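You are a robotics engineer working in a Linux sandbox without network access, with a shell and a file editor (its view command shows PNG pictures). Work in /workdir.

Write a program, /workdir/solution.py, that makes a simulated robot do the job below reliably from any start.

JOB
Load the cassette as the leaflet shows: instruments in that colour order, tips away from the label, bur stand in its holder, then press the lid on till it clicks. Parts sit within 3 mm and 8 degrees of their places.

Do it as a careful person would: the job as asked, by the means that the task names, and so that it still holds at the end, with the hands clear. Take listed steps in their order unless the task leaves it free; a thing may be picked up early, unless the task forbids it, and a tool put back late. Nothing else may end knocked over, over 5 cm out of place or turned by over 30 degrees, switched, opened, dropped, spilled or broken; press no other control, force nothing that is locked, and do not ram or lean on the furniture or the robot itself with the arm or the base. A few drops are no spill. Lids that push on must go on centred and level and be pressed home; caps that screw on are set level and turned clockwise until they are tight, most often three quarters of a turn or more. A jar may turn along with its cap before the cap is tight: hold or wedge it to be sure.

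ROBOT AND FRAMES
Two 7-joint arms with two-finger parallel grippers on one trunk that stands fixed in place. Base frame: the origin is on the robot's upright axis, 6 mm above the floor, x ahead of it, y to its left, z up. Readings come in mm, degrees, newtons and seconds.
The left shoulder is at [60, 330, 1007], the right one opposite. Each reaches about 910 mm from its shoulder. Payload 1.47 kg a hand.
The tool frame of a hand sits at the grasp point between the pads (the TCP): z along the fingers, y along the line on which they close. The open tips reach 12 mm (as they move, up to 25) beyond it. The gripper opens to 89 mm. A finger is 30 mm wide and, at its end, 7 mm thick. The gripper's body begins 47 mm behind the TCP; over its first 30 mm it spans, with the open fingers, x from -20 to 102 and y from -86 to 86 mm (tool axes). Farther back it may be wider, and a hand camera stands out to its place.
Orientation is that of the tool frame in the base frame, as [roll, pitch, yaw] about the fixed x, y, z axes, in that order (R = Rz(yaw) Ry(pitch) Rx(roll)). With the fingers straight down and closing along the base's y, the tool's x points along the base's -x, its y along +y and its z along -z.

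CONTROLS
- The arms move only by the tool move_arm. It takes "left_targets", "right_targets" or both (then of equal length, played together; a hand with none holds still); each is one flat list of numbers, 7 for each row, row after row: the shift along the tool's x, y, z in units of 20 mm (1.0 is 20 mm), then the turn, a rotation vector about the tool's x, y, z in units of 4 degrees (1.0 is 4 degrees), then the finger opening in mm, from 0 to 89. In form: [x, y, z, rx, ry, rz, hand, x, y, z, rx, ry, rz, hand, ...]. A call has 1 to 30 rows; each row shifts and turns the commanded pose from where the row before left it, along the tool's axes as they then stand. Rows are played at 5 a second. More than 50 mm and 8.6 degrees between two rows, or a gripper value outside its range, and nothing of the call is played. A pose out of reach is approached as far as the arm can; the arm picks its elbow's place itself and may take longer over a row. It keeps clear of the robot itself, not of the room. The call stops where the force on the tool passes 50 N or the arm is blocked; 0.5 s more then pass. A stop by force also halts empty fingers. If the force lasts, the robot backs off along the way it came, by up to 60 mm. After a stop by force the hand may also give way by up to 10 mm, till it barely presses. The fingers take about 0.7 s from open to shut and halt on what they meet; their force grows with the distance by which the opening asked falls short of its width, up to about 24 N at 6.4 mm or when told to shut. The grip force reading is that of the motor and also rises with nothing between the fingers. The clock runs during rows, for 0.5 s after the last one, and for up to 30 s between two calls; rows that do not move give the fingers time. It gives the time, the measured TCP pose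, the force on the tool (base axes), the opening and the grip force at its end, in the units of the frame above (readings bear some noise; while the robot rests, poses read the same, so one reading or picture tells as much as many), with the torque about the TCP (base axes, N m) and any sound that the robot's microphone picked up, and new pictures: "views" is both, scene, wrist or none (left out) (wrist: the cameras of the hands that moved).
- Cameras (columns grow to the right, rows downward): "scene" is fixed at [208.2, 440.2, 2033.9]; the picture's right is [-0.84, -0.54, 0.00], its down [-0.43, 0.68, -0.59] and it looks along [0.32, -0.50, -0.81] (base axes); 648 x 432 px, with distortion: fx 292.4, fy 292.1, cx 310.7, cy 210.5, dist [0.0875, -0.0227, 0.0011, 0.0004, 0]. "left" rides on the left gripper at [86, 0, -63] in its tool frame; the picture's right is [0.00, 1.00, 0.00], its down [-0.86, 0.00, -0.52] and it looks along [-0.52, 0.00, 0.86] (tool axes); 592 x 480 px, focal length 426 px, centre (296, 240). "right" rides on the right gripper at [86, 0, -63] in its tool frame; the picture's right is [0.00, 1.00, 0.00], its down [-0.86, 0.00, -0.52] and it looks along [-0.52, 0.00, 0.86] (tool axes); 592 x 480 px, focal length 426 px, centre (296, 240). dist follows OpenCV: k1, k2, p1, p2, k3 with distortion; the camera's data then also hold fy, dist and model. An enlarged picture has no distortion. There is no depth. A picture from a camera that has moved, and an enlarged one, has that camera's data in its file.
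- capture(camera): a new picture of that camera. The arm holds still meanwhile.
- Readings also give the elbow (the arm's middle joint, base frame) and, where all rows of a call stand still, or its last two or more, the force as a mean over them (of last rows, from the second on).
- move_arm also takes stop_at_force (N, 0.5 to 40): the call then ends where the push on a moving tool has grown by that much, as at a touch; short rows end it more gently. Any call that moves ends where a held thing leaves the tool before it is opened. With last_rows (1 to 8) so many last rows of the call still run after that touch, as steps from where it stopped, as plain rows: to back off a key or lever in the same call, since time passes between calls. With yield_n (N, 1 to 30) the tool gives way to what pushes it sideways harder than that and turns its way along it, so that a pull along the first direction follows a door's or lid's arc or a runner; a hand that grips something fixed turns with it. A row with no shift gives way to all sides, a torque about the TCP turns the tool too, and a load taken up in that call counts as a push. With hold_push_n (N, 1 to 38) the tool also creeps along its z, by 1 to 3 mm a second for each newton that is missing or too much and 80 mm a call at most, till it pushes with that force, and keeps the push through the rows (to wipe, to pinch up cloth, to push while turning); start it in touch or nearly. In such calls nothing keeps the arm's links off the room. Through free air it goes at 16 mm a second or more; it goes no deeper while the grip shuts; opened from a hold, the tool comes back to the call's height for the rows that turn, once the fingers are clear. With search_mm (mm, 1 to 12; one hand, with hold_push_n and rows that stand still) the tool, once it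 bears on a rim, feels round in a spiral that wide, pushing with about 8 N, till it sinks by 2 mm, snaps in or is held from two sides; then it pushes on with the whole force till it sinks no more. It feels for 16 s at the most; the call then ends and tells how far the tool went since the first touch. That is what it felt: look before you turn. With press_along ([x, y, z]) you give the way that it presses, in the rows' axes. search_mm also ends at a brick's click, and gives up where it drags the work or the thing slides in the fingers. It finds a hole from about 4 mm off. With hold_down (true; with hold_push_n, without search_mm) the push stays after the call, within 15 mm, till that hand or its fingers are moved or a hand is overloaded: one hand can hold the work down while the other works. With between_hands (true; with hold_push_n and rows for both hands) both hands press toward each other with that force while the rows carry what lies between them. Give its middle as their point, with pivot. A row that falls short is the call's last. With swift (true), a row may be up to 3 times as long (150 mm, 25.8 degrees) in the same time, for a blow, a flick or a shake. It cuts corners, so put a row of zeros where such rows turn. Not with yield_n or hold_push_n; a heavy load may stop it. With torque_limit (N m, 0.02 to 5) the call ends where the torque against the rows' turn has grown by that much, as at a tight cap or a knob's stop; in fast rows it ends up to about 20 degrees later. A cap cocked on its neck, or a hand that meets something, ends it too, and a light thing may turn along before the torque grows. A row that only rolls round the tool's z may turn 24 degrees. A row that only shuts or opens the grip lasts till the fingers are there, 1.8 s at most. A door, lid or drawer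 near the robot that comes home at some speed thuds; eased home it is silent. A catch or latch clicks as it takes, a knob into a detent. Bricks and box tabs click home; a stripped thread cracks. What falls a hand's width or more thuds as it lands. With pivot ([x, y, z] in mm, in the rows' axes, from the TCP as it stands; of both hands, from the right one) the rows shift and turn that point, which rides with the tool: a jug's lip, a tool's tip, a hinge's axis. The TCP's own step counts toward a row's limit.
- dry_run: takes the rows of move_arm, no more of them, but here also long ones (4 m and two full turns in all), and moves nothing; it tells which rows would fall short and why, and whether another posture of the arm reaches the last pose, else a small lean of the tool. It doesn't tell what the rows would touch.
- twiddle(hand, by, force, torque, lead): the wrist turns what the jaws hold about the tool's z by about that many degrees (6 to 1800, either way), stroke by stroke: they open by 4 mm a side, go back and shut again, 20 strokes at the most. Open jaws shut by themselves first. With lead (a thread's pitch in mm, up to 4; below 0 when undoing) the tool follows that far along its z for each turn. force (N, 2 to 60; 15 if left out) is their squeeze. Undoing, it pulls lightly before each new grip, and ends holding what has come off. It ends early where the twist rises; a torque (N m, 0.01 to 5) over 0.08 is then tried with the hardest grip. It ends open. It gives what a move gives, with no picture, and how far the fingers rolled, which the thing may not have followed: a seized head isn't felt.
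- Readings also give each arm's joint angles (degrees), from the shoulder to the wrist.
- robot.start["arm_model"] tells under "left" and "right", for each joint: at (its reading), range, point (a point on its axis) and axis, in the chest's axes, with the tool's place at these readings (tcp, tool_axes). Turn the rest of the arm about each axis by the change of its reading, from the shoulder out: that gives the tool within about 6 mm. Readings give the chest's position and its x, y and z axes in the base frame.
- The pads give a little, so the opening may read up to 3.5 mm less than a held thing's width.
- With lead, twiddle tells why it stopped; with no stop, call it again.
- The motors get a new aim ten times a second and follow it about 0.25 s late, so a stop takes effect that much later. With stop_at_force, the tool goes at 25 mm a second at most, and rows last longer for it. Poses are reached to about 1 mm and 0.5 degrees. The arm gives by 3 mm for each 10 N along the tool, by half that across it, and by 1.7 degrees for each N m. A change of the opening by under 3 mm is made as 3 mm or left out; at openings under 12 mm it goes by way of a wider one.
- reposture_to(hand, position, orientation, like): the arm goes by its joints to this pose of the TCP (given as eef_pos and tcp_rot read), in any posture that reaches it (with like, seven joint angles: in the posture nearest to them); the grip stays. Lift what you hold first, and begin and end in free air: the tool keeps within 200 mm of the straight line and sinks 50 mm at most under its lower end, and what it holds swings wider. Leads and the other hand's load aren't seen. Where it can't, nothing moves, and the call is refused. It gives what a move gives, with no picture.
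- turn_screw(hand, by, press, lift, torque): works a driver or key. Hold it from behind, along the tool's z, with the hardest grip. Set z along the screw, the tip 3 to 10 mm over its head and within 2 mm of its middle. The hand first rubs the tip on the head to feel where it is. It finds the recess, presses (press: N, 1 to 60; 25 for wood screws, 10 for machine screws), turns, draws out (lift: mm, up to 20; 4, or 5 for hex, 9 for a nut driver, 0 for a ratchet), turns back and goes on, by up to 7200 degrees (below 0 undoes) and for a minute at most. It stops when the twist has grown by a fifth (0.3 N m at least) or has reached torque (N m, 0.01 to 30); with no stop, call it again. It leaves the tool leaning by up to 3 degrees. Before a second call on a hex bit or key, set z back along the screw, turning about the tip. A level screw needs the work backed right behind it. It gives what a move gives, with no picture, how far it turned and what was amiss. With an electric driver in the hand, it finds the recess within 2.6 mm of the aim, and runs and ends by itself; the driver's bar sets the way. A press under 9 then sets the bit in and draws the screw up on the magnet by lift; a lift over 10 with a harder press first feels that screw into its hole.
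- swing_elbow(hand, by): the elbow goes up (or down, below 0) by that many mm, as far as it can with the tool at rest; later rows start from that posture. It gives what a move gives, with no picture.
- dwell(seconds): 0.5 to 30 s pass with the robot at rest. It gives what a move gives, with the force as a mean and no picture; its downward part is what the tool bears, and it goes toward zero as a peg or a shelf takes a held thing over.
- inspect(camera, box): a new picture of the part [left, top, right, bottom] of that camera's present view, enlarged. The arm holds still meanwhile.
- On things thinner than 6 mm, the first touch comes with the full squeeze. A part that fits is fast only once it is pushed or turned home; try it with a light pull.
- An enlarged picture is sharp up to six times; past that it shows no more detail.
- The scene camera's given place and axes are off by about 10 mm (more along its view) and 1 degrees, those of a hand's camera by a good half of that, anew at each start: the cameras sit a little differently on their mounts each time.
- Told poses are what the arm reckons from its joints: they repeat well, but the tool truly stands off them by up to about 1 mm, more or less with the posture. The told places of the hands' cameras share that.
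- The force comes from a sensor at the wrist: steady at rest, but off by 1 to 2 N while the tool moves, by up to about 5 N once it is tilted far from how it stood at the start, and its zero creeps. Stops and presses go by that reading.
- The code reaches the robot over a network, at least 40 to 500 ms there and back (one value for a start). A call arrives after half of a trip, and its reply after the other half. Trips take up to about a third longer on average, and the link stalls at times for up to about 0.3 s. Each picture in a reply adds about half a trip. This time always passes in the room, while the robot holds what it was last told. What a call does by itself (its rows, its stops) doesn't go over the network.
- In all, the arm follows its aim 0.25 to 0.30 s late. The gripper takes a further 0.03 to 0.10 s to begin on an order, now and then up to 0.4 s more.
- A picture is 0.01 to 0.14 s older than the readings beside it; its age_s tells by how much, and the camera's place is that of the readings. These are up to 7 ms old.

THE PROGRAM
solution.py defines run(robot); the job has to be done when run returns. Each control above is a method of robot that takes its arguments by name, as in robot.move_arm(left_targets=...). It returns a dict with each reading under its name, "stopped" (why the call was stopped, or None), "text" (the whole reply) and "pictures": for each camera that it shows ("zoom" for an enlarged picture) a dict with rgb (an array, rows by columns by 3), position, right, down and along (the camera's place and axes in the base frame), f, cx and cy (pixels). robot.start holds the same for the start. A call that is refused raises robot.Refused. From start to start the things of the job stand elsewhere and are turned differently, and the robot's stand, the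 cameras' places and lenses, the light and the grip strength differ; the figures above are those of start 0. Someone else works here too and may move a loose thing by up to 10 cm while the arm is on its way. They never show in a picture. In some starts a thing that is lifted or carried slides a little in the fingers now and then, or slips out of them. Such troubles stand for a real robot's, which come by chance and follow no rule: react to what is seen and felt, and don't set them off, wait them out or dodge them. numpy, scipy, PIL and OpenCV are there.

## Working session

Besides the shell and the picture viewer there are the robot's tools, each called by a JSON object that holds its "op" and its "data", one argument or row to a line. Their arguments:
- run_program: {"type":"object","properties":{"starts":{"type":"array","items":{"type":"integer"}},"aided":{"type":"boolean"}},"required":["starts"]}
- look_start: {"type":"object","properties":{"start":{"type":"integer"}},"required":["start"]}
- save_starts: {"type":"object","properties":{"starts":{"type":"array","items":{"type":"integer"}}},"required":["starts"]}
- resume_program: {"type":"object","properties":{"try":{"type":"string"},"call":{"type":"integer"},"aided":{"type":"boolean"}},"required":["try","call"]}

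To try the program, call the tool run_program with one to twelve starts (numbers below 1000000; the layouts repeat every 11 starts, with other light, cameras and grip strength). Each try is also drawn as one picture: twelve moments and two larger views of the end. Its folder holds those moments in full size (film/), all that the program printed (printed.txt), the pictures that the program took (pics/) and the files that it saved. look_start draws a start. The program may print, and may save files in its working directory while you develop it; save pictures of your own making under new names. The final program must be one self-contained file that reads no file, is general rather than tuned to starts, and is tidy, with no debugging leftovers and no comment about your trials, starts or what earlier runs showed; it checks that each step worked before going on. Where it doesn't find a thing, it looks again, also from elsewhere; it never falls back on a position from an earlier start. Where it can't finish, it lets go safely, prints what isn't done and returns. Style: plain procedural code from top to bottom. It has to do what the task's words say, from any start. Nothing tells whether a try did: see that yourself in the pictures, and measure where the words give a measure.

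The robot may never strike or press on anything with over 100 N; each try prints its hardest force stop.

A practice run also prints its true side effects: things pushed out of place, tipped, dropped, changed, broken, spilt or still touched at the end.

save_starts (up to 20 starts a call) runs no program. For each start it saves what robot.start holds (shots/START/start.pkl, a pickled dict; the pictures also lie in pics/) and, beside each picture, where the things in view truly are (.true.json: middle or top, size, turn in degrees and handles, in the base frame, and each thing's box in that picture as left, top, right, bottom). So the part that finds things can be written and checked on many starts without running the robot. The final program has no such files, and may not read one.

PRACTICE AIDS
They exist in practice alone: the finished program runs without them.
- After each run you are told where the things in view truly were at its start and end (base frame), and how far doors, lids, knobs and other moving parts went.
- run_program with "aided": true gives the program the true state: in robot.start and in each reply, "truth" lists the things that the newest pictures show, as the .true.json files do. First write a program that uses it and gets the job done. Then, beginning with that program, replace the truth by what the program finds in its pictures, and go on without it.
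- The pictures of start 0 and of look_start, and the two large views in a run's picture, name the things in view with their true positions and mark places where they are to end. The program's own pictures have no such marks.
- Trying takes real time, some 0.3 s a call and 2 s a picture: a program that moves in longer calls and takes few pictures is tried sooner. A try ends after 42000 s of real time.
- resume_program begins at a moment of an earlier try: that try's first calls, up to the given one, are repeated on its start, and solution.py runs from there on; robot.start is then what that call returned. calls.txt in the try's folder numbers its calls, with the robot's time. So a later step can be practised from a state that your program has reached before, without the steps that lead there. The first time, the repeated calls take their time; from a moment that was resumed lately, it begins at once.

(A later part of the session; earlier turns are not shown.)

```bash
cd /workdir/dev && cat parts/30_plates.py parts/40_parts.py
```

```text
# ---------------------------------------------------------------- seeing the cassette and its lid

def has_hole(name, places):
    column, middle_row = np.round(places[:, 0] / HOLE_PITCH), abs(places[:, 1]) < 1
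    blank = column > 6 if name == "cassette" else abs(column) < 4
    return (abs(column) <= 9) & ~(middle_row & blank)


def hole_places(columns=9):
    return grid(HOLE_PITCH * np.arange(-columns, columns + 1), HOLE_ROWS, [0])


def holes_of(name):
    return hole_places()[has_hole(name, hole_places())]


def strongest_rise(profiles, offsets):
    """Where each profile rises most steeply, and by how much a sample."""
    slopes = np.nan_to_num(np.gradient(profiles, axis=1), nan=-1)
    top, at = slopes.max(1), offsets[slopes.argmax(1)]
    weights = np.maximum(slopes - 0.6 * top[:, None], 0) * (abs(offsets - at[:, None]) < 1) + 1e-12
    return (weights * offsets).sum(1) / weights.sum(1), top


def measure_holes(picture, pose, places, reach):
    """Which of these places of a plate show a hole, and the pixels of the holes' middles."""
    offsets = np.linspace(-reach, reach, int(reach * 10) + 1)
    middles, found = places.copy(), np.ones(len(places), bool)
    halves = np.c_[np.full(len(places), 3.3), np.where(places[:, 1] == 0, 17.3, 8.3)]
    for axis, breadth, tolerance in ((0, 4, 1.3), (1, 0.8, 1.7)):
        along, across = np.eye(3)[axis], np.eye(3)[1 - axis]
        strip = offsets[:, None, None] * along + np.linspace(-breadth, breadth, 5)[:, None] * across
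        edges = []
        for side in (-1, 1):
            rims = middles + side * halves[:, axis, None] * along
            pixels = project(picture, pose, rims[:, None, None] + strip)
            at, slope = strongest_rise(side * sample(picture["grey"], pixels).mean(2), offsets)
            found &= slope > 0.5
            edges.append(at)
        found &= abs(edges[1] - edges[0]) < tolerance
        middles[:, axis] += (edges[0] + edges[1]) / 2
    return found, project(picture, pose, middles)


def fit_plate(name, picture, prior, spread):
    """Refine a plate's pose by its holes. Returns it with the holes that agree, and their pixels."""
    places, pose = holes_of(name), prior
    for reach in (3.5, 3, 2.5, 2):
        found, pixels = measure_holes(picture, pose, places, reach)
        pose = adjust(pose, prior, spread,
                      lambda trial: (project(picture, trial, places) - pixels)[found].ravel())
    found &= norm(project(picture, pose, places) - pixels, axis=1) < 2
    return pose, places[found], pixels[found]


def end_wall_shows(picture, pose):
    """Whether the bright top edge of a cassette's end wall is seen where this pose puts it."""
    xs, ys = WALL[1][0] + np.linspace(-3.5, 4.5, 17), np.linspace(-88, 88, 40)
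    strip = sample(picture["grey"], project(picture, pose, grid(xs, ys, [WALL[2]]))).reshape(17, 40)
    ridge = strip[4:-4] - np.maximum(strip[:-8], strip[8:])
    return (np.nan_to_num(ridge) > 10).sum(1).max() >= 15


def identify_plate(picture, pose):
    """The hole pattern repeats. Lists what it may belong to, as (doubt, name, pose), best first."""
    places = hole_places(16)
    places = places[sample(unhidden(picture), project(picture, pose, places), 0) > 0.5]
    seen = measure_holes(picture, pose, places, 2)[0]
    known = state["where"].get("cassette")
    options = []
    for name, turn in (("lid", 0), ("cassette", 0), ("cassette", 180)):
        for column in range(-6, 7):
            shift = twist(column * HOLE_PITCH, rz=turn)
            expected, shifted = has_hole(name, apply(inv(shift), places)), pose @ shift
            doubt = (seen & ~expected).sum() + 0.2 * (expected & ~seen).sum()
            if name == "cassette":
                walls = sum(end_wall_shows(picture, shifted @ twist(rz=end)) for end in (0, 180))
                turned_round = known is not None and known[:, 0] @ shifted[:, 0] < 0
                doubt += 1.5 - 3 * walls + 3 * turned_round
            options.append((doubt, name, shifted))
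    return sorted(options, key=lambda option: option[0])


def detect_plate(name, picture, heights, yaws=range(0, 180, 3)):
    """Search a picture for the cassette or the lid. Returns what fit_plate does, or None."""
    template = np.zeros((604, 604), np.float32)
    for x, y, _ in holes_of(name):
        half = 14.2 if y == 0 else 5.2
        ends = [(int(302 + 2 * x), int(302 + 2 * (y + side * half))) for side in (-1, 1)]
        cv2.line(template, *ends, -1.0, 13)
    template = cv2.resize(template, (151, 151), interpolation=cv2.INTER_AREA)
    template -= cv2.GaussianBlur(template, (0, 0), 3)
    detail = picture["grey"] - cv2.GaussianBlur(picture["grey"], (0, 0), 7)
    detail /= np.sqrt(cv2.GaussianBlur(detail ** 2, (0, 0), 9)) + 5
    spread = np.array([30, 30, 30, 2, 2, 10] if name == "cassette" else [30, 30, 30, 10, 10, 10])
    for _ in range(2):
        pose = max((search(picture, detail, template, z, yaws) for z in heights),
                   key=lambda match: match[0])[1]
        pose = fit_plate(name, picture, pose, spread)[0]
        first, second = identify_plate(picture, pose)[:2]
        if first[1] == name and second[0] - first[0] >= 1.5:
            seen = fit_plate(name, picture, first[2], spread)
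            if len(seen[1]) >= 28:
                return seen
        cover(picture, detail, pose, grid([-135, 135], [-95, 95], [0]))
    return None


# ---------------------------------------------------------------- seeing instruments and bur stand

def centre_of(name):
    """The middle of the part of a thing that is looked at, in its own frame."""
    return np.array([0, -21 if name in INSTRUMENTS else 0, 8 if name == "stand" else 0], float)


def corners_of(name):
    """Points whose hull is an instrument's handle or the bur stand's block."""
    ring = np.array([direction(angle) for angle in np.arange(5, 360, 10)])
    if name != "stand":
        return np.array([(r * a, y, r * b) for y, r in HANDLE[[0, 1, -2, -1]] for a, b in ring])
    inner = np.sign(ring) * (np.array(STAND_SIZE[:2]) / 2 - 3)
    layers = ((0, 3), (STAND_SIZE[2] - 1, 3), (STAND_SIZE[2], 2))
    return np.array([(x, y, z) for z, r in layers for x, y in inner + r * ring])


def detect_part(name, picture, height):
    """The score and rough pose of the best match for a part whose middle is at this height."""
    y, x = abs(np.indices((85, 85)) - 42) * 2
    if name == "stand":
        inside = (x <= 10) & (y <= 22)
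        beside, beyond = (abs(x - 24) <= 3) & (y <= 22), (abs(y - 37) <= 3) & (x <= 10)
    else:
        inside = (x <= 4) & (y <= 60)
        beside, beyond = (abs(x - 11) <= 2) & (y <= 60), (abs(y - 74) <= 7) & (x <= 4)
    template = inside / inside.sum() - 0.7 * beside / beside.sum() - 0.4 * beyond / beyond.sum()
    colour, best = colour_map(picture, name).copy(), (0, None)
    for _ in range(3):
        score, pose = search(picture, colour, template.astype(np.float32), height, range(0, 180, 3))
        if score < best[0] + 0.05:
            break
        pose = pose @ twist(*-centre_of(name))
        cover(picture, colour, pose, corners_of(name))
        pose, share = fit_part(name, [picture], pose, np.array([20, 20, 0.3, 0.1, 0.01, 20]), (10, 6, 4))
        middle = apply(pose, centre_of(name))
        score *= share * 0.6 ** sum(norm(middle - decoy) < 25 for decoy in state["decoys"])
        if score > best[0] and 420 < middle[0] < 1000:
            best = (score, tip_first(name, [picture], pose))
    return best


def outline(name, picture, pose):
    """Points on a part's outline as a picture sees it, and the outline's outward normals."""
    corners = corners_of(name)
    pixels = project(picture, pose, corners)
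    ring = cv2.convexHull(pixels.astype(np.float32), returnPoints=False)[:, 0]
    ring = np.r_[ring, ring[0]]
    sides = np.diff(pixels[ring], axis=0)
    run = np.r_[0, np.cumsum(norm(sides, axis=1))]
    stations = np.linspace(0, run[-1], 240, endpoint=False)
    points = np.array([np.interp(stations, run, values) for values in corners[ring].T]).T
    if name != "stand":
        narrowing = np.interp(points[:, 1], *HANDLE[1:-1].T) / HANDLE[1, 1]
        points[:, ::2] *= narrowing[:, None]
        # The neck hides the far half of the handle's end.
        near = unit(apply(inv(pose), camera(picture)[:3, 3]) * [1, 0, 1])
        behind = np.minimum(points @ near, 0) * (points[:, 1] > HANDLE[-1, 0] - 0.01)
        points -= 2 * behind[:, None] * near
    along = unit(sides[np.clip(np.searchsorted(run, stations, "right") - 1, 0, len(sides) - 1)])
    return points, np.c_[along[:, 1], -along[:, 0]]


def behind_rims(picture, points):
    """Which points the cassette's wall or its holder's rim hides from the camera."""
    to_cassette = inv(state["where"]["cassette"])
    points, eye = apply(to_cassette, points), apply(to_cassette, camera(picture)[:3, 3])
    hidden = np.zeros(len(points), bool)
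    for middle, halves, top in (WALL, HOLDER):
        level = points + (eye - points) * np.maximum(top - points[:, 2:], 0) / (eye[2] - top)
        inside = [(abs(p[:, :2] - middle) < halves).all(1) for p in (points, level)]
        hidden |= inside[0] != inside[1]
    return hidden | (inside[0] & (points[:, 2] < top))


def black_edges(picture, pose, points, normals, probes, offsets):
    """How much speaks for the black handle ending at each probe.

    Shadows and holes are as dark as it is. So its sides are sought together, as two straight
    lines between which the shade stays even along the axis.
    """
    shade = np.log(picture["grey"] + 10)
    butt, neck = project(picture, pose, grid([0], HANDLE[[0, -1], 0], [0]))
    axis = unit(neck - butt)
    radius = 6 * picture["f"] / apply(inv(camera(picture)) @ pose, points)[:, 2, None, None]
    inside = np.array([probes - depth * radius * normals[:, None] for depth in (0.3, 0.6, 1)])
    rough = np.tanh(abs(rise(shade, inside, 0.4 * radius * axis)) / 0.3).mean(0)
    dark = np.sqrt(sample(colour_map(picture, "black"), inside, 0).mean(0))
    edge = np.tanh(np.maximum(rise(shade, probes, normals[:, None]), 0) / 0.3) * dark
    side = normals @ [axis[1], -axis[0]]
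    on_side = abs(side) > 0.95
    share = (points[:, 1] - HANDLE[0, 0]) / np.ptp(HANDLE[:, 0])
    lines = grid(offsets[::2], offsets[::2], [0])[:, :2] @ ([1 - share, share] * side)
    votes = (edge - 2 * rough)[np.arange(len(edge)), np.searchsorted(offsets, lines - 0.25)]
    on_line = np.exp(-((offsets - lines[(votes @ on_side).argmax(), :, None]) / 1.5) ** 2)
    edge *= np.where(on_side[:, None], on_line * (rough < 0.5), 1)
    return np.where(edge > 0.2, edge, 0)


def measure_outline(name, picture, free, pose, reach):
    """Outline points with their normals, the pixels where the part ends, and which were found."""
    points, normals = outline(name, picture, pose)
    pixels = project(picture, pose, points)
    visible = sample(free, pixels + 4 * normals, 0) > 0.5
    visible &= ~behind_rims(picture, apply(pose, points))
    points, normals, pixels = points[visible], normals[visible], pixels[visible]
    offsets = np.arange(-reach, reach + 0.1, 0.5)
    probes = pixels[:, None] + offsets[:, None] * normals[:, None]
    rgb = picture["balanced"]
    if name == "stand":  # its faces differ more in brightness than it does from the ground
        rgb = rgb / (rgb.sum(2, keepdims=True) + 60)
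    contrast = norm([rise(one, probes, 0.5 * normals[:, None]) for one in cv2.split(rgb)], axis=0)
    if name == "black":
        edge, window = black_edges(picture, pose, points, normals, probes, offsets), 1.1
    else:
        fall = -rise(colour_map(picture, name), probes, 3 * normals[:, None])
        edge, window = np.where(fall > 0.25, fall, 0), 2.6
    merit = edge * np.sqrt(contrast) * (1 - 0.3 * abs(offsets) / reach)
    rows, best = np.arange(len(merit)), merit.argmax(1)
    weights = np.maximum(contrast - 0.6 * contrast[rows, best, None], 0)
    weights = weights * (abs(offsets - offsets[best, None]) < window) + 1e-12
    shift = (weights * offsets).sum(1) / weights.sum(1)
    return points, normals, pixels + shift[:, None] * normals, merit[rows, best] > 0


def fit_part(name, pictures, prior, spread, reaches=(24, 16, 10, 6, 4), combine=min):
    """Refine a part's pose by its outline. Returns it and the share of the outline found."""
    views = [(picture, unhidden(picture)) for picture in pictures]

    def misses(trial):
        return [((project(picture, trial, points) - pixels) * normals).sum(1)[found]
                for picture, (points, normals, pixels, found) in zip(pictures, edges)]

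    pose = prior
    for reach in reaches:
        edges = [measure_outline(name, *view, pose, reach) for view in views]
        pose = adjust(pose, prior, spread, lambda trial: np.concatenate(misses(trial)))
    shares = [np.exp(-(miss / 2) ** 2).sum() / max(len(edge[0]), 80)
              for miss, edge in zip(misses(pose), edges)]
    return pose, combine(shares) if apply(pose, centre_of(name))[2] > table_height() else 0


def is_convincing(name, share):
    """Whether enough of an outline was found; some of the black one is always lost in shadow."""
    return share > (0.36 if name == "black" else 0.45)


def end_for_end(pose):
    return pose @ twist(y=HANDLE[0, 0] + HANDLE[-1, 0], rz=180)


def neck_contrast(picture, pose):
    """How clearly an instrument's steel neck shows beyond the handle; middling if out of view."""
    ys, widths = np.meshgrid(np.linspace(45, 62, 18), np.linspace(-1, 1, 21))
    widths = widths * np.interp(ys, [42, 57], [5.5, 2.2])
    across = unit(np.cross([0, 1, 0], apply(inv(pose), camera(picture)[:3, 3])))
    pixels = project(picture, pose, ys[..., None] * [0, 1, 0] + widths[..., None] * across)
    in_view = (sample(unhidden(picture), pixels, 0) > 0.5).all(0)
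    if in_view.sum() < 8:
        return 0.35
    rises = np.diff(np.log(sample(picture["grey"], pixels[:, in_view]) + 20), axis=0)
    return abs(np.median(rises, axis=1)).sum()


def tip_first(name, pictures, pose):
    """An instrument's pose, turned round if its neck shows at the other end."""
    if name not in INSTRUMENTS:
        return pose
    return max((pose, end_for_end(pose)),
               key=lambda way: sum(neck_contrast(picture, way) for picture in pictures))


def burs_up(pictures, pose):
    """The bur stand's pose, turned over if the burs are not on its top."""
    options = []
    for picture, face in itertools.product(pictures, (pose, turned_over(pose))):
        facing = unit(apply(inv(face), camera(picture)[:3, 3]) - BURS.mean(0))[2]
        patches = BURS[:, None] - 7.5 * UP + grid(*[np.linspace(-2, 2, 9)] * 2, [0])
        shades = np.log(sample(picture["balanced"].sum(2), project(picture, face, patches), 0) + 60)
        options.append((facing, np.median(np.ptp(shades, axis=1)), face is pose))
    best, _, is_top = max(options)
    contrast = max(one[1] for one in options if one[2] == is_top and one[0] > 0.7 * best)
    return pose if (contrast > 0.22) == is_top else turned_over(pose)


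def turned_over(pose):
    return pose @ twist(z=STAND_SIZE[2], ry=180)
```

```bash
cd /workdir/dev && cat parts/50_looking.py parts/60_plan.py
```

```text
# ---------------------------------------------------------------- going to look

def table_height():
    return state["where"]["cassette"][2, 3] - FLOOR_HEIGHT


def nearer_hand(point):
    return "left" if point[1] > 0 else "right"


def middle_of(name):
    return apply(state["where"][name], centre_of(name))


def over_cassette(point, margin=0):
    local = apply(inv(state["where"]["cassette"]), point)
    return bool((abs(local[:2]) < np.add(WALL[1], margin)).all())


def overview(hand, spot, height=1170, lean=31):
    """A picture from above a spot; with the usual lean the camera looks straight down."""
    eye = np.array([max(spot[0], 640), spot[1], height])
    pose = tool_pose(eye, bearing(eye - SHOULDER[hand]), lean) @ twist(*-CAMERA_AT)
    travel(hand, within_reach(hand, pose), OPEN)
    return look(hand)


def viewpoint(hand, orientation, target, distance):
    """The tool pose, clear of all on the table, that has a target in the middle of the view.

    Where the arm is too short for this orientation, the tool leans outward.
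    """
    x, y = unit(target[:2] - SHOULDER[hand][:2])
    for lean in range(0, 17, 4):
        leaning = twist(rx=lean * y, ry=-lean * x) @ orientation
        pose = frame(leaning[:3, :3], target) @ twist(*-(CAMERA_AT + distance * CAMERA_ALONG))
        pose[2, 3] += max(0, table_height() + 62 - lowest_point(pose, OPEN))
        if slack(hand, pose) > 0:
            break
    return within_reach(hand, pose)


def stereo(hand, pose):
    """A picture from beside a tool pose and one from the pose itself."""
    aside = [twist(*side * 60 * unit(pose[:2, 1])) @ pose for side in (-1, 1)]
    pictures = []
    for stop in (max(aside, key=lambda other: min(slack(hand, other), 120)), pose):
        travel(hand, within_reach(hand, stop), OPEN)
        pictures.append(look(hand))
    return pictures


def search_spots(name):
    """Where to look for a thing: where it was last, then all over the table."""
    spots = [(730, 0), (730, -280), (730, 280), (640, -130), (640, 150), (830, -150),
             (760, -500), (760, 500), (830, 150)]
    if name not in state["where"]:
        return spots
    last = middle_of(name)[:2]
    return [last] + sorted(spots, key=lambda spot: norm(spot - last))


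def set_cassette(pose):
    """Note the cassette's pose. What lies in it goes along."""
    pose = twist(*pose[:3, 3], rz=bearing(pose[:, 0]))
    where = state["where"]
    if "cassette" in where:
        change = pose @ inv(where["cassette"])
        for name in [name for name in where if over_cassette(middle_of(name))]:
            where[name] = change @ where[name]
    where["cassette"] = pose


def find_cassette():
    for spot in search_spots("cassette"):
        picture = overview(nearer_hand(spot), spot)
        seen = detect_plate("cassette", picture, np.arange(700, 810, 12))
        if seen:
            return set_cassette(seen[0])
    raise RuntimeError("the cassette is not to be seen")


def track_cassette(picture):
    """Refresh the cassette's pose from a close picture. False if it is no longer there."""
    before = state["where"]["cassette"]
    pose, holes, _ = fit_plate("cassette", picture, before, np.array([3, 3, 0.3, 0.02, 0.02, 1]))
    if len(holes) < 8 or norm(apply(pose, holes) - apply(before, holes), axis=1).mean() > 4.5:
        return False
    places = hole_places(12)
    if (~has_hole("cassette", places[measure_holes(picture, pose, places, 2)[0]])).sum() > 3:
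        return False
    set_cassette(pose)
    return True


def sight(name, picture):
    """The score and rough pose of the best match for a thing in a picture."""
    if name == "lid":
        seen = detect_plate("lid", picture, table_height() + np.arange(14, 55, 10))
        return (1, seen[0]) if seen else (0, None)
    return detect_part(name, picture, table_height() + (12 if name == "stand" else 19))


def find(name):
    """Look for a thing from above, from more and more places until it is seen well enough."""
    best = (0.12, None)
    for count, spot in enumerate(search_spots(name)):
        best = max(best, sight(name, overview(nearer_hand(spot), spot)), key=lambda one: one[0])
        if best[0] > 0.55 - 0.05 * count:
            break
    if best[1] is None:
        raise RuntimeError(f"{title(name)} is not to be seen")
    state["where"][name] = best[1]


def views_all_round(hand, target):
    """Pictures of a point from four sides, as far as the arm gets there."""
    outward = bearing(target - SHOULDER[hand])
    poses = np.array([viewpoint(hand, tool_pose(target, outward + heading, lean, side), target, 190)
                      for heading, lean, side in grid(range(-100, 101, 20), range(-6, 55, 12),
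                                                      (-25, 0, 25))])
    rays = unit(target - poses[:, :3] @ np.r_[CAMERA_AT, 1])
    off_centre = norm(rays - poses[:, :3, :3] @ CAMERA_ALONG, axis=1)
    costs = reach_costs(hand, twist(z=-15) @ poses) / 50 + 5 * off_centre ** 2
    pictures = []
    for side in (90, 180, 270, 0):
        wanted = unit(np.r_[direction(outward + side), -1.2])
        travel(hand, poses[np.argmin(costs + norm(rays - wanted, axis=1))], OPEN)
        pictures.append(look(hand))
    return pictures


def examine_fallen_stand(hand):
    """Measure the bur stand however it lies. False if it is not where it was thought to be."""
    pictures = views_all_round(hand, middle_of("stand"))
    steps = np.arange(-40, 41, 2)
    points = middle_of("stand") + 10 * UP + grid(steps, steps, steps)
    votes = sum(sample(colour_map(picture, "stand"), project(picture, np.eye(4), points), 0)
                for picture in pictures)
    middle = points[ndimage.gaussian_filter(votes.reshape([len(steps)] * 3) ** 3, 4.5).argmax()]
    level = twist(*middle, rz=bearing(state["where"]["stand"][:, 1]) - 90)
    guesses = [level @ twist(rx=pitch) @ twist(ry=roll) @ twist(*-centre_of("stand"))
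               for pitch in range(-60, 91, 30) for roll in range(0, 180, 45)]
    pose, share = max((fit_part("stand", pictures, guess, np.full(6, 20), combine=np.mean)
                       for guess in guesses), key=lambda fit: fit[1])
    if share < 0.4:
        return False
    pose = burs_up(pictures, pose)
    state["stand_upright"] = pose[2, 2] > np.cos(np.radians(4))
    if state["stand_upright"]:
        pose = twist(*pose[:3, 3], rz=bearing(pose[:, 0]))
    state["where"]["stand"] = pose
    return True


def examine(name, hand, orientation):
    """Measure a thing's pose from close by. False if it is not near where it was thought to be."""
    if name == "lid":
        travel(hand, viewpoint(hand, orientation, middle_of(name), 275), OPEN)
        picture = look(hand)
        yaws = bearing(state["where"][name][:, 0]) + np.arange(-6, 7, 3)
        seen = detect_plate(name, picture, middle_of(name)[2] + np.array([-5, 0, 5]), yaws)
        if seen:
            state["where"][name] = seen[0]
        return bool(seen)
    if name == "stand" and not state["stand_upright"]:
        return examine_fallen_stand(hand)
    pictures = stereo(hand, viewpoint(hand, orientation, middle_of(name), 175))
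    if over_cassette(middle_of(name), -10) and not track_cassette(pictures[1]):
        before = middle_of("cassette")
        find_cassette()
        if norm(middle_of("cassette") - before) > 6:
            return False
    spread = np.array([20, 20, 20, 0.02, 0.02, 20] if name == "stand" else [20, 20, 20, 20, 0.01, 20])
    guesses = [state["where"][name], detect_part(name, pictures[1], middle_of(name)[2])[1]]
    pose, _ = max((fit_part(name, pictures, guess @ twist(y=along), spread)
                   for guess in guesses if guess is not None for along in (0, -18, 18)),
                  key=lambda fit: fit[1])
    pose, share = fit_part(name, pictures, tip_first(name, pictures, pose), spread, (6, 4))
    if not is_convincing(name, share):
        return False
    state["where"][name] = settled(name, pose)
    return True


def settled(name, pose):
    """A part's pose as it rests: an instrument's x is level, and notches line it up."""
    if name == "stand":
        return pose
    for slot in map(goal_of, INSTRUMENTS):
        local = inv(slot) @ pose
        if (abs(apply(local, grid([0], [-30, 30], [0]))) < [3, 50, 7]).all():
            return slot @ twist(y=local[1, 3], rz=180 * (local[1, 1] < 0))
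    across = unit(np.cross(pose[:3, 1], UP))
    return frame(np.c_[across, pose[:3, 1], np.cross(across, pose[:3, 1])], pose[:3, 3])


def fit_mount(hand, views, felt=None):
    """Solve for how the camera sits on the hand, and for the cassette's pose."""
    def residuals(values):
        state["mount"][hand] = twist(*values[:6])
        pose = twist(*values[6:9], rz=values[9])
        misses = [(project(picture, pose, holes) - pixels).ravel() for picture, holes, pixels in views]
        height = [] if felt is None else [300 * (values[8] - felt)]
        return np.concatenate(misses + [0.3 * values[:3], 5 * values[3:6], height])

    known = state["where"]["cassette"]
    result = least_squares(residuals, np.r_[np.zeros(6), known[:3, 3], bearing(known[:, 0])])
    error = np.sqrt(np.mean(residuals(result.x) ** 2))
    if error < 1.5:
        set_cassette(twist(*result.x[6:9], rz=result.x[9]))
    else:
        state["mount"][hand] = np.eye(4)
    return error < 1.5


def feel_floor(hand):
    """The height at which the shut fingertips touch the cassette's floor, or None."""
    cassette = state["where"]["cassette"]
    poses = [cassette @ tool_pose([x, y, fingertip(0)], heading)
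             for x in (-105, 105) for y in (-62, 62) for heading in (0, 180)]
    pose = max(poses, key=lambda one: min(slack(hand, one), 60) - abs(wrist_angle(hand, one)) / 10)
    if slack(hand, pose) < 8 or not travel(hand, within_reach(hand, twist(z=50) @ pose), 0):
        return None
    if not track_cassette(look(hand)):
        return None
    stopped_early = move(hand, (twist(z=6) @ pose, 5), stop_at_force=4)["stopped"]
    touched = not stopped_early and move(hand, (twist(z=-6) @ pose, 0.7), stop_at_force=3)["stopped"]
    height = tool(hand)[2, 3] - fingertip(0)
    move(hand, (twist(z=60) @ pose, 20))
    return height if touched else None


def calibrate(hand):
    """Find how a hand's camera sits, from views all round the cassette and a touch on its floor."""
    for _ in range(3):
        cassette, views = state["where"]["cassette"], []
        outward = bearing(cassette[:3, 3] - SHOULDER[hand])
        for heading, lean in ((125, 3), (60, 26), (0, 10), (-60, 26), (-125, 3)):
            orientation = tool_pose([0, 0, 0], outward + SIDE[hand] * heading, lean)
            travel(hand, viewpoint(hand, orientation, cassette[:3, 3], 250), OPEN)
            picture = look(hand)
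            seen = detect_plate("cassette", picture, cassette[2, 3] + np.arange(-30, 31, 6),
                                bearing(cassette[:, 0]) + np.arange(-3, 4, 3))
            if seen:
                views.append((picture, *seen[1:]))
        if len(views) >= 4 and fit_mount(hand, views) and fit_mount(hand, views, feel_floor(hand)):
            return
        find_cassette()
    raise RuntimeError(f"the {hand} camera cannot be calibrated")


def survey():
    """Find the instruments, the bur stand, the lid and the board that the instruments lie on."""
    pictures = {hand: overview(hand, (730, 270 * side)) for hand, side in SIDE.items()}
    for name in INSTRUMENTS + ["stand", "lid"]:
        score, pose = sight(name, pictures["left" if name == "lid" else "right"])
        if score > 0.25:
            state["where"][name] = pose
        if score < 0.6:
            find(name)
    poses = np.array([state["where"][name] for name in INSTRUMENTS])
    along = np.median(poses[:, :2, 0] * np.sign(poses[:, :1, 0]), axis=0)
    middle = np.median(poses[:, :2, 3], axis=0)
    state["board"] = twist(*middle, table_height(), rz=bearing(along))


# ---------------------------------------------------------------- choosing a grasp

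def kind_of(name):
    return "instrument" if name in INSTRUMENTS else name


def title(name):
    return {"stand": "the bur stand", "lid": "the lid"}.get(name, f"the {name} instrument")


def seat(name):
    """Where a thing belongs, in the cassette's frame."""
    if name in INSTRUMENTS:
        return twist(SLOTS[state["order"].index(name)], z=SEAT_HEIGHT["instrument"])
    return twist(*(HOLDER if name == "stand" else WALL)[0], SEAT_HEIGHT[name])


def goal_of(name):
    return state["where"]["cassette"] @ seat(name)


def balls(pose, points, radius):
    return np.c_[apply(pose, points), np.full(len(points), radius)]


def rim(middle, halves, heights):
    xs, ys = [np.linspace(-half, half, int(half / 2) + 2) for half in halves]
    return np.r_[grid(xs, ys[[0, -1]], heights), grid(xs[[0, -1]], ys, heights)] + [*middle, 0]


def body(name, pose):
    """A thing's shape as balls: rows of x, y, z and radius."""
    if name == "cassette":
        return np.r_[balls(pose, rim(*WALL[:2], [4, 12, 20, WALL[2] - 1]), 1),
                     balls(pose, rim(*HOLDER[:2], [HOLDER[2] - 2.3]), 2.3),
                     balls(pose, grid(range(-130, 80, 4), [-30, 30], [6, 13.5]), 3.3)]
    if name == "board":
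        return np.r_[balls(pose, rim((24, 0), (155, 105), [8]), 2.5),
                     balls(pose, grid(range(-122, 123, 4), [-30, 30], [11, 18.5]), 3.3)]
    if name == "lid":
        return np.r_[balls(pose, grid(range(-132, 133, 12), range(-90, 91, 12), [-6]), 7),
                     balls(pose, grid(range(-24, 25, 6), [0], [11]), 7)]
    if name == "stand":
        return balls(pose, grid([-7, 0, 7], range(-20, 21, 5), [5, 12, 20]), 5)
    return np.r_[balls(pose, grid([0], range(-78, 40, 4), [0]), 6),
                 balls(pose, grid([0], range(46, 83, 4), [0]), 3)]


def lowest_point(poses, gap):
    """The height of the lowest corner of the fingers at these tool poses."""
    corners = np.concatenate([grid([-half, half], [-gap / 2 - thick, gap / 2 + thick],
                                   [fingertip(gap) - back]) for back, thick, half in FINGER])
    return (poses[..., 2, :3] @ corners.T).min(-1) + poses[..., 2, 3]


def pinch(place, side, lean, bite, width, spare, cost, exact=True):
    """A grasp from above a place on a thing: the tool's pose in its frame, widths and a cost."""
    slope = np.sin(np.radians(lean))
    # The point of the fingertip that is set over the place moves toward its lower corner.
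    anchor = -15 * np.clip(lean / 40, -1, 1)
    height = 15 * abs(slope) + anchor * slope - bite
    pose = (place @ twist(rx=side) @ twist(z=height, ry=-lean) @ twist(rx=180)
            @ twist(-anchor, 0, -fingertip(width)))
    shallow = max(0, min(width - 5.5, 8.5) - bite + 9 * abs(slope))
    return {"pose": pose, "width": width, "gap": width + spare, "exact": exact,
            "cost": cost + (side / 28) ** 2 + shallow ** 2 / 4}


def instrument_grasps():
    """The ways to hold an instrument. Shallow, narrow ones fit between two close neighbours."""
    sides = [0, *np.outer([5, 10, 15, 20, 25, 32], [1, -1]).ravel()]
    holds = [*itertools.product(sides, (0, 6, -6, 12, -12, 18, -18, 25, 32, 40),
                                (3, 5, 7, 9, 11), [5.5]),
             *itertools.product(sides[:5], (0, 6, -6, 12, -12, 18, 25), (2, 3, 4, 5.5), [3])]
    return [pinch(twist(y=along, rz=heading), side, lean, bite, 12, spare,
                  abs(along) / 20 + 2 * (along != 0) + 0.8 * (heading == 270) + 5 * (spare < 5))
            for heading in (90, 270) for along in (0, -15, -30, -52, -68, 15, 28)
            for side, lean, bite, spare in holds]


def lid_grasps():
    """The ways to hold the lid: by the sides or by the ends of its handle."""
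    return [pinch(twist(z=18, rz=heading + turn), 0, lean, 14, width, 8, cost)
            for heading, width, cost in ((0, 14, 0), (90, 62, 2))
            for turn in (0, 180) for lean in range(-18, 49, 3)]


def stand_grasps():
    """The ways to hold the bur stand. Skewed and off-centre ones let the arm reach farther."""
    # Heading, width between the pads, offset toward the near side, cost.
    holds = [(90, 24, 0, 0), (90, 24, 9, 3), (90, 24, 18, 7), (0, 50, 0, 3), (0, 50, 6, 6)]
    for skew in (-1, 1):
        holds += [(90 + 12 * skew, 24, 0, 8), (90 + 12 * skew, 24, 15, 14), (12 * skew, 50, 0, 11),
                  (26 * skew, 55, 0, 14), (26 * skew, 55, 4, 18)]
    ways = itertools.product(holds, (0, 180), (0, 3, -3), range(-18, 55, 4), (7, 9, 12, 14))
    return [pinch(twist(z=STAND_SIZE[2], rz=heading + turn) @ twist(-offset), side, lean, bite, width,
                  20 if heading % 90 else 8, cost + abs(side), heading % 90 == 0)
            for (heading, width, offset, cost), turn, side, lean, bite in ways
            if lean > 40 or not offset]


def fallen_stand_grasps():
    """Further ways to hold the bur stand: from all round, by its ends, its sides or two edges."""
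    holds = [(0, 0, 50), (180, 0, 50), *itertools.product((90, 270), [0], [24]),
             *itertools.product((90, 270), (-34, 34), [27])]
    ways = itertools.product(holds, range(-174, 180, 6), (-8, 0, 8), (-4, 0, 4))
    return [{"pose": twist(*centre_of("stand"), ry=roll) @ tool_pose([0, 0, 0], heading, lean)
             @ twist(offset, 0, depth - fingertip(width)),
             "width": width, "gap": width + 8, "exact": False,
             "cost": 4 + abs(roll) / 3 + abs(offset) / 8 + (4 - depth) ** 2 / 16}
            for (heading, roll, width), lean, offset, depth in ways if roll or not -18 <= lean <= 54]


def reach_costs(hand, poses):
    """How awkward these tool poses are for an arm; infinite where they cannot be taken."""
    spare, turn = slack(hand, twist(z=15) @ poses), abs(wrist_angle(hand, poses))
    tilt = np.degrees(np.arccos(np.clip(-poses[:, 2, 2], -1, 1)))
    housing = poses[:, 2, :3] @ grid([-20, 102], [-86, 86], [-47]).T + poses[:, 2, 3:]
    possible = ((spare > 4) & (turn < WRIST_LIMIT) & (tilt < 56)
                & (housing.min(1) > table_height() + 37))
    costs = np.maximum(12 - spare, 0) / 8 + np.maximum(turn - 120, 0) / 15 + (tilt / 22.5) ** 2
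    return np.where(possible, costs, np.inf)


def clearance_cost(pose, gap, obstacles, floor):
    """Grows as the open fingers at a tool pose come close to other things."""
    x, y, z = apply(inv(pose), obstacles[:, :3]).T
    room = lowest_point(pose, gap) - floor + 1
    for back, thick, half in FINGER:
        outside = np.maximum([abs(x) - half, abs(y) - gap / 2 - thick, z - fingertip(gap) + back], 0)
        room = (norm(outside, axis=0) - obstacles[:, 3]).min(initial=room)
    return np.inf if room < 0 else 2 * max(0, 2.5 - room) ** 2


def surroundings(name, pose):
    """The balls of all else near a thing at a pose, and the height of the ground there."""
    others = dict(state["where"], board=state["board"])
    obstacles = np.concatenate([body(other, others[other]) for other in others if other != name])
    own = body(name, pose)
    floor = np.clip((own[:, 2] - own[:, 3]).min(), table_height(), table_height() + FLOOR_HEIGHT)
    return obstacles[norm(obstacles[:, :3] - apply(pose, centre_of(name)), axis=1) < 110], floor


def best_grasp(name, origin, target, exact, limit):
    """The cheapest (cost, hand, grasp) that works at both poses, or None."""
    grasps = [grasp for grasp in state["grasps"][kind_of(name)] if grasp["exact"] or not exact]
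    poses, costs = (np.array([grasp[key] for grasp in grasps]) for key in ("pose", "cost"))
    around = [(end, surroundings(name, end)) for end in (origin, target)]
    best = None
    for hand in SIDE:
        totals = costs + reach_costs(hand, origin @ poses) + reach_costs(hand, target @ poses)
        for failed_hand, failed in state["failed"]:
            difference = abs(origin @ poses - failed) * [60, 60, 60, 1]
            totals += 4 * (failed_hand == hand) * np.exp(-(difference.max((1, 2)) / 10) ** 2)
        for index in np.argsort(totals):
            if totals[index] >= limit:
                break
            grasp = grasps[index]
            cost = totals[index] + sum(clearance_cost(end @ grasp["pose"], grasp["gap"], *things)
                                       for end, things in around)
            if cost < limit:
                limit, best = cost, (cost, hand, grasp)
    return best


def in_the_way(name, pose):
    """The other loose things that take up the room of a part at this pose."""
    own, found = body(name, pose), []
    for other in set(INSTRUMENTS + ["stand"]) - {name} if name != "lid" else ():
        theirs = body(other, state["where"][other])
        gaps = norm(own[:, None, :2] - theirs[:, :2], axis=2) - own[:, 3:] - theirs[:, 3]
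        if gaps.min() < 1:
            found.append(other)
    return sorted(found)


def rests(name):
    """Free places where a thing can be put down to take it anew."""
    if name == "lid":  # crosswise on the cassette's walls
        places = [goal_of(name) @ twist(z=9, rz=turn) for turn in range(0, 360, 30) if turn % 180]
    elif name == "stand":
        places = [twist(z=4 - BOARD_SEAT_HEIGHT) @ notch @ twist(y=y, rz=turn)
                  for notch in list(state["notches"].values())[::2]
                  for y in (-67, 67) for turn in range(0, 360, 45)]
    else:
        slots = [] if in_the_way(name, goal_of(name)) else list(map(goal_of, INSTRUMENTS))
        places = [notch @ twist(rz=turn)
                  for notch in list(state["notches"].values()) + slots for turn in (0, 180)]
    return [place for place in places if not in_the_way(name, place)]


def tipped(pose, turn):
    """The bur stand on level ground, this many degrees nearer to upright than at a pose."""
    x, y, z = pose[2, :3]
    axis, angle = ("rx", bearing([z, y])) if abs(y) > 0.75 else ("ry", bearing([z, -x]))
    attitude = twist(**{axis: np.sign(angle) * max(abs(angle) - turn, 0)})
    return twist(z=-apply(attitude, np.r_[corners_of("stand"), BURS])[:, 2].min()) @ attitude


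def tipping_moves(pose, places):
    """Moves that set the fallen bur stand on an edge from which it tips toward upright."""
    return [(place @ tipped(pose, turn), penalty, None)
            for turn, penalty in ((64, 0), (56, 3), (47, 10)) for place in places]


def cheapest_move(name, origin, moves, limit):
    """The best (cost, hand, grasp, target) of moves given as (target, penalty, moves to follow)."""
    best = None
    for target, penalty, onward in moves:
        exact = over_cassette(target[:3, 3])
        first = limit > penalty and best_grasp(name, origin, target, exact, limit - penalty)
        if not first:
            continue
        second = cheapest_move(name, target, onward, limit - penalty - first[0]) if onward else [0]
        if second:
            limit = penalty + first[0] + second[0]
            best = (limit, *first[1:], target)
    return best


def plan(name):
    """The next move of a thing as (hand, grasp, target): to its seat, or to a rest on the way."""
    origin, goal = state["where"][name], goal_of(name)
    detour = 7 + 5 * state["rested"].count(name)
    if name == "stand" and origin[2, 2] < np.cos(np.radians(12)):
        moves = tipping_moves(origin, rests(name))
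        for rest in rests(name):
            on_the_spot = [rest @ twist(rz=turn) for turn in range(0, 360, 45)]
            moves.append((rest @ tipped(origin, 0), detour + 8, tipping_moves(origin, on_the_spot)))
    else:
        home = [(goal @ twist(rz=turn), 0, None) for turn in ([0] if name in INSTRUMENTS else [0, 180])]
        moves = [] if in_the_way(name, goal) else list(home)
        moves += [(rest, detour, home) for rest in rests(name)]
    best = cheapest_move(name, origin, moves, 70)
    return best and best[1:]


def plan_stroke(name):
    """How shut fingertips can roll an instrument into the open: (hand, start, shift) or None."""
    origin = state["where"][name]
    obstacles, floor = surroundings(name, origin)
    beside = {side: body(name, origin @ twist(5 * side))[:, None, :3] for side in (-1, 1)}
    side = max(beside, key=lambda s: norm(beside[s] - obstacles[:, :3], axis=2).min(1, initial=30).sum())
    best, limit = None, np.inf
    for heading, along, tilt, roll, overhang in grid(range(0, 360, 90), (0, -20, -40), range(-30, 31, 10),
                                                     (-15, 0, 15), (2, 3.5, 5, 8, 11)):
        across, lengthwise = (7, 15) if heading % 180 else (15, 7)
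        height = HANDLE[1, 1] + lengthwise * abs(direction(tilt)[1])
        start = (origin @ twist(y=along, ry=roll) @ twist(side * (across - overhang), z=height, rx=tilt)
                 @ tool_pose(fingertip(0) * UP, heading))
        # The instrument rolls half as far as the fingers go.
        shift = twist(*side * (2 * overhang + 1) * (origin @ twist(ry=roll / 2))[:3, 0])
        ends = np.array([start, shift @ start])
        cost = 30 / overhang + abs(along + 20) / 10 + abs(roll) / 8
        cost += sum(clearance_cost(end, 0, obstacles, floor) for end in ends)
        for hand in SIDE:
            total = cost + reach_costs(hand, ends).sum()
            if total < limit:
                best, limit = (hand, start, shift), total
    return best
```

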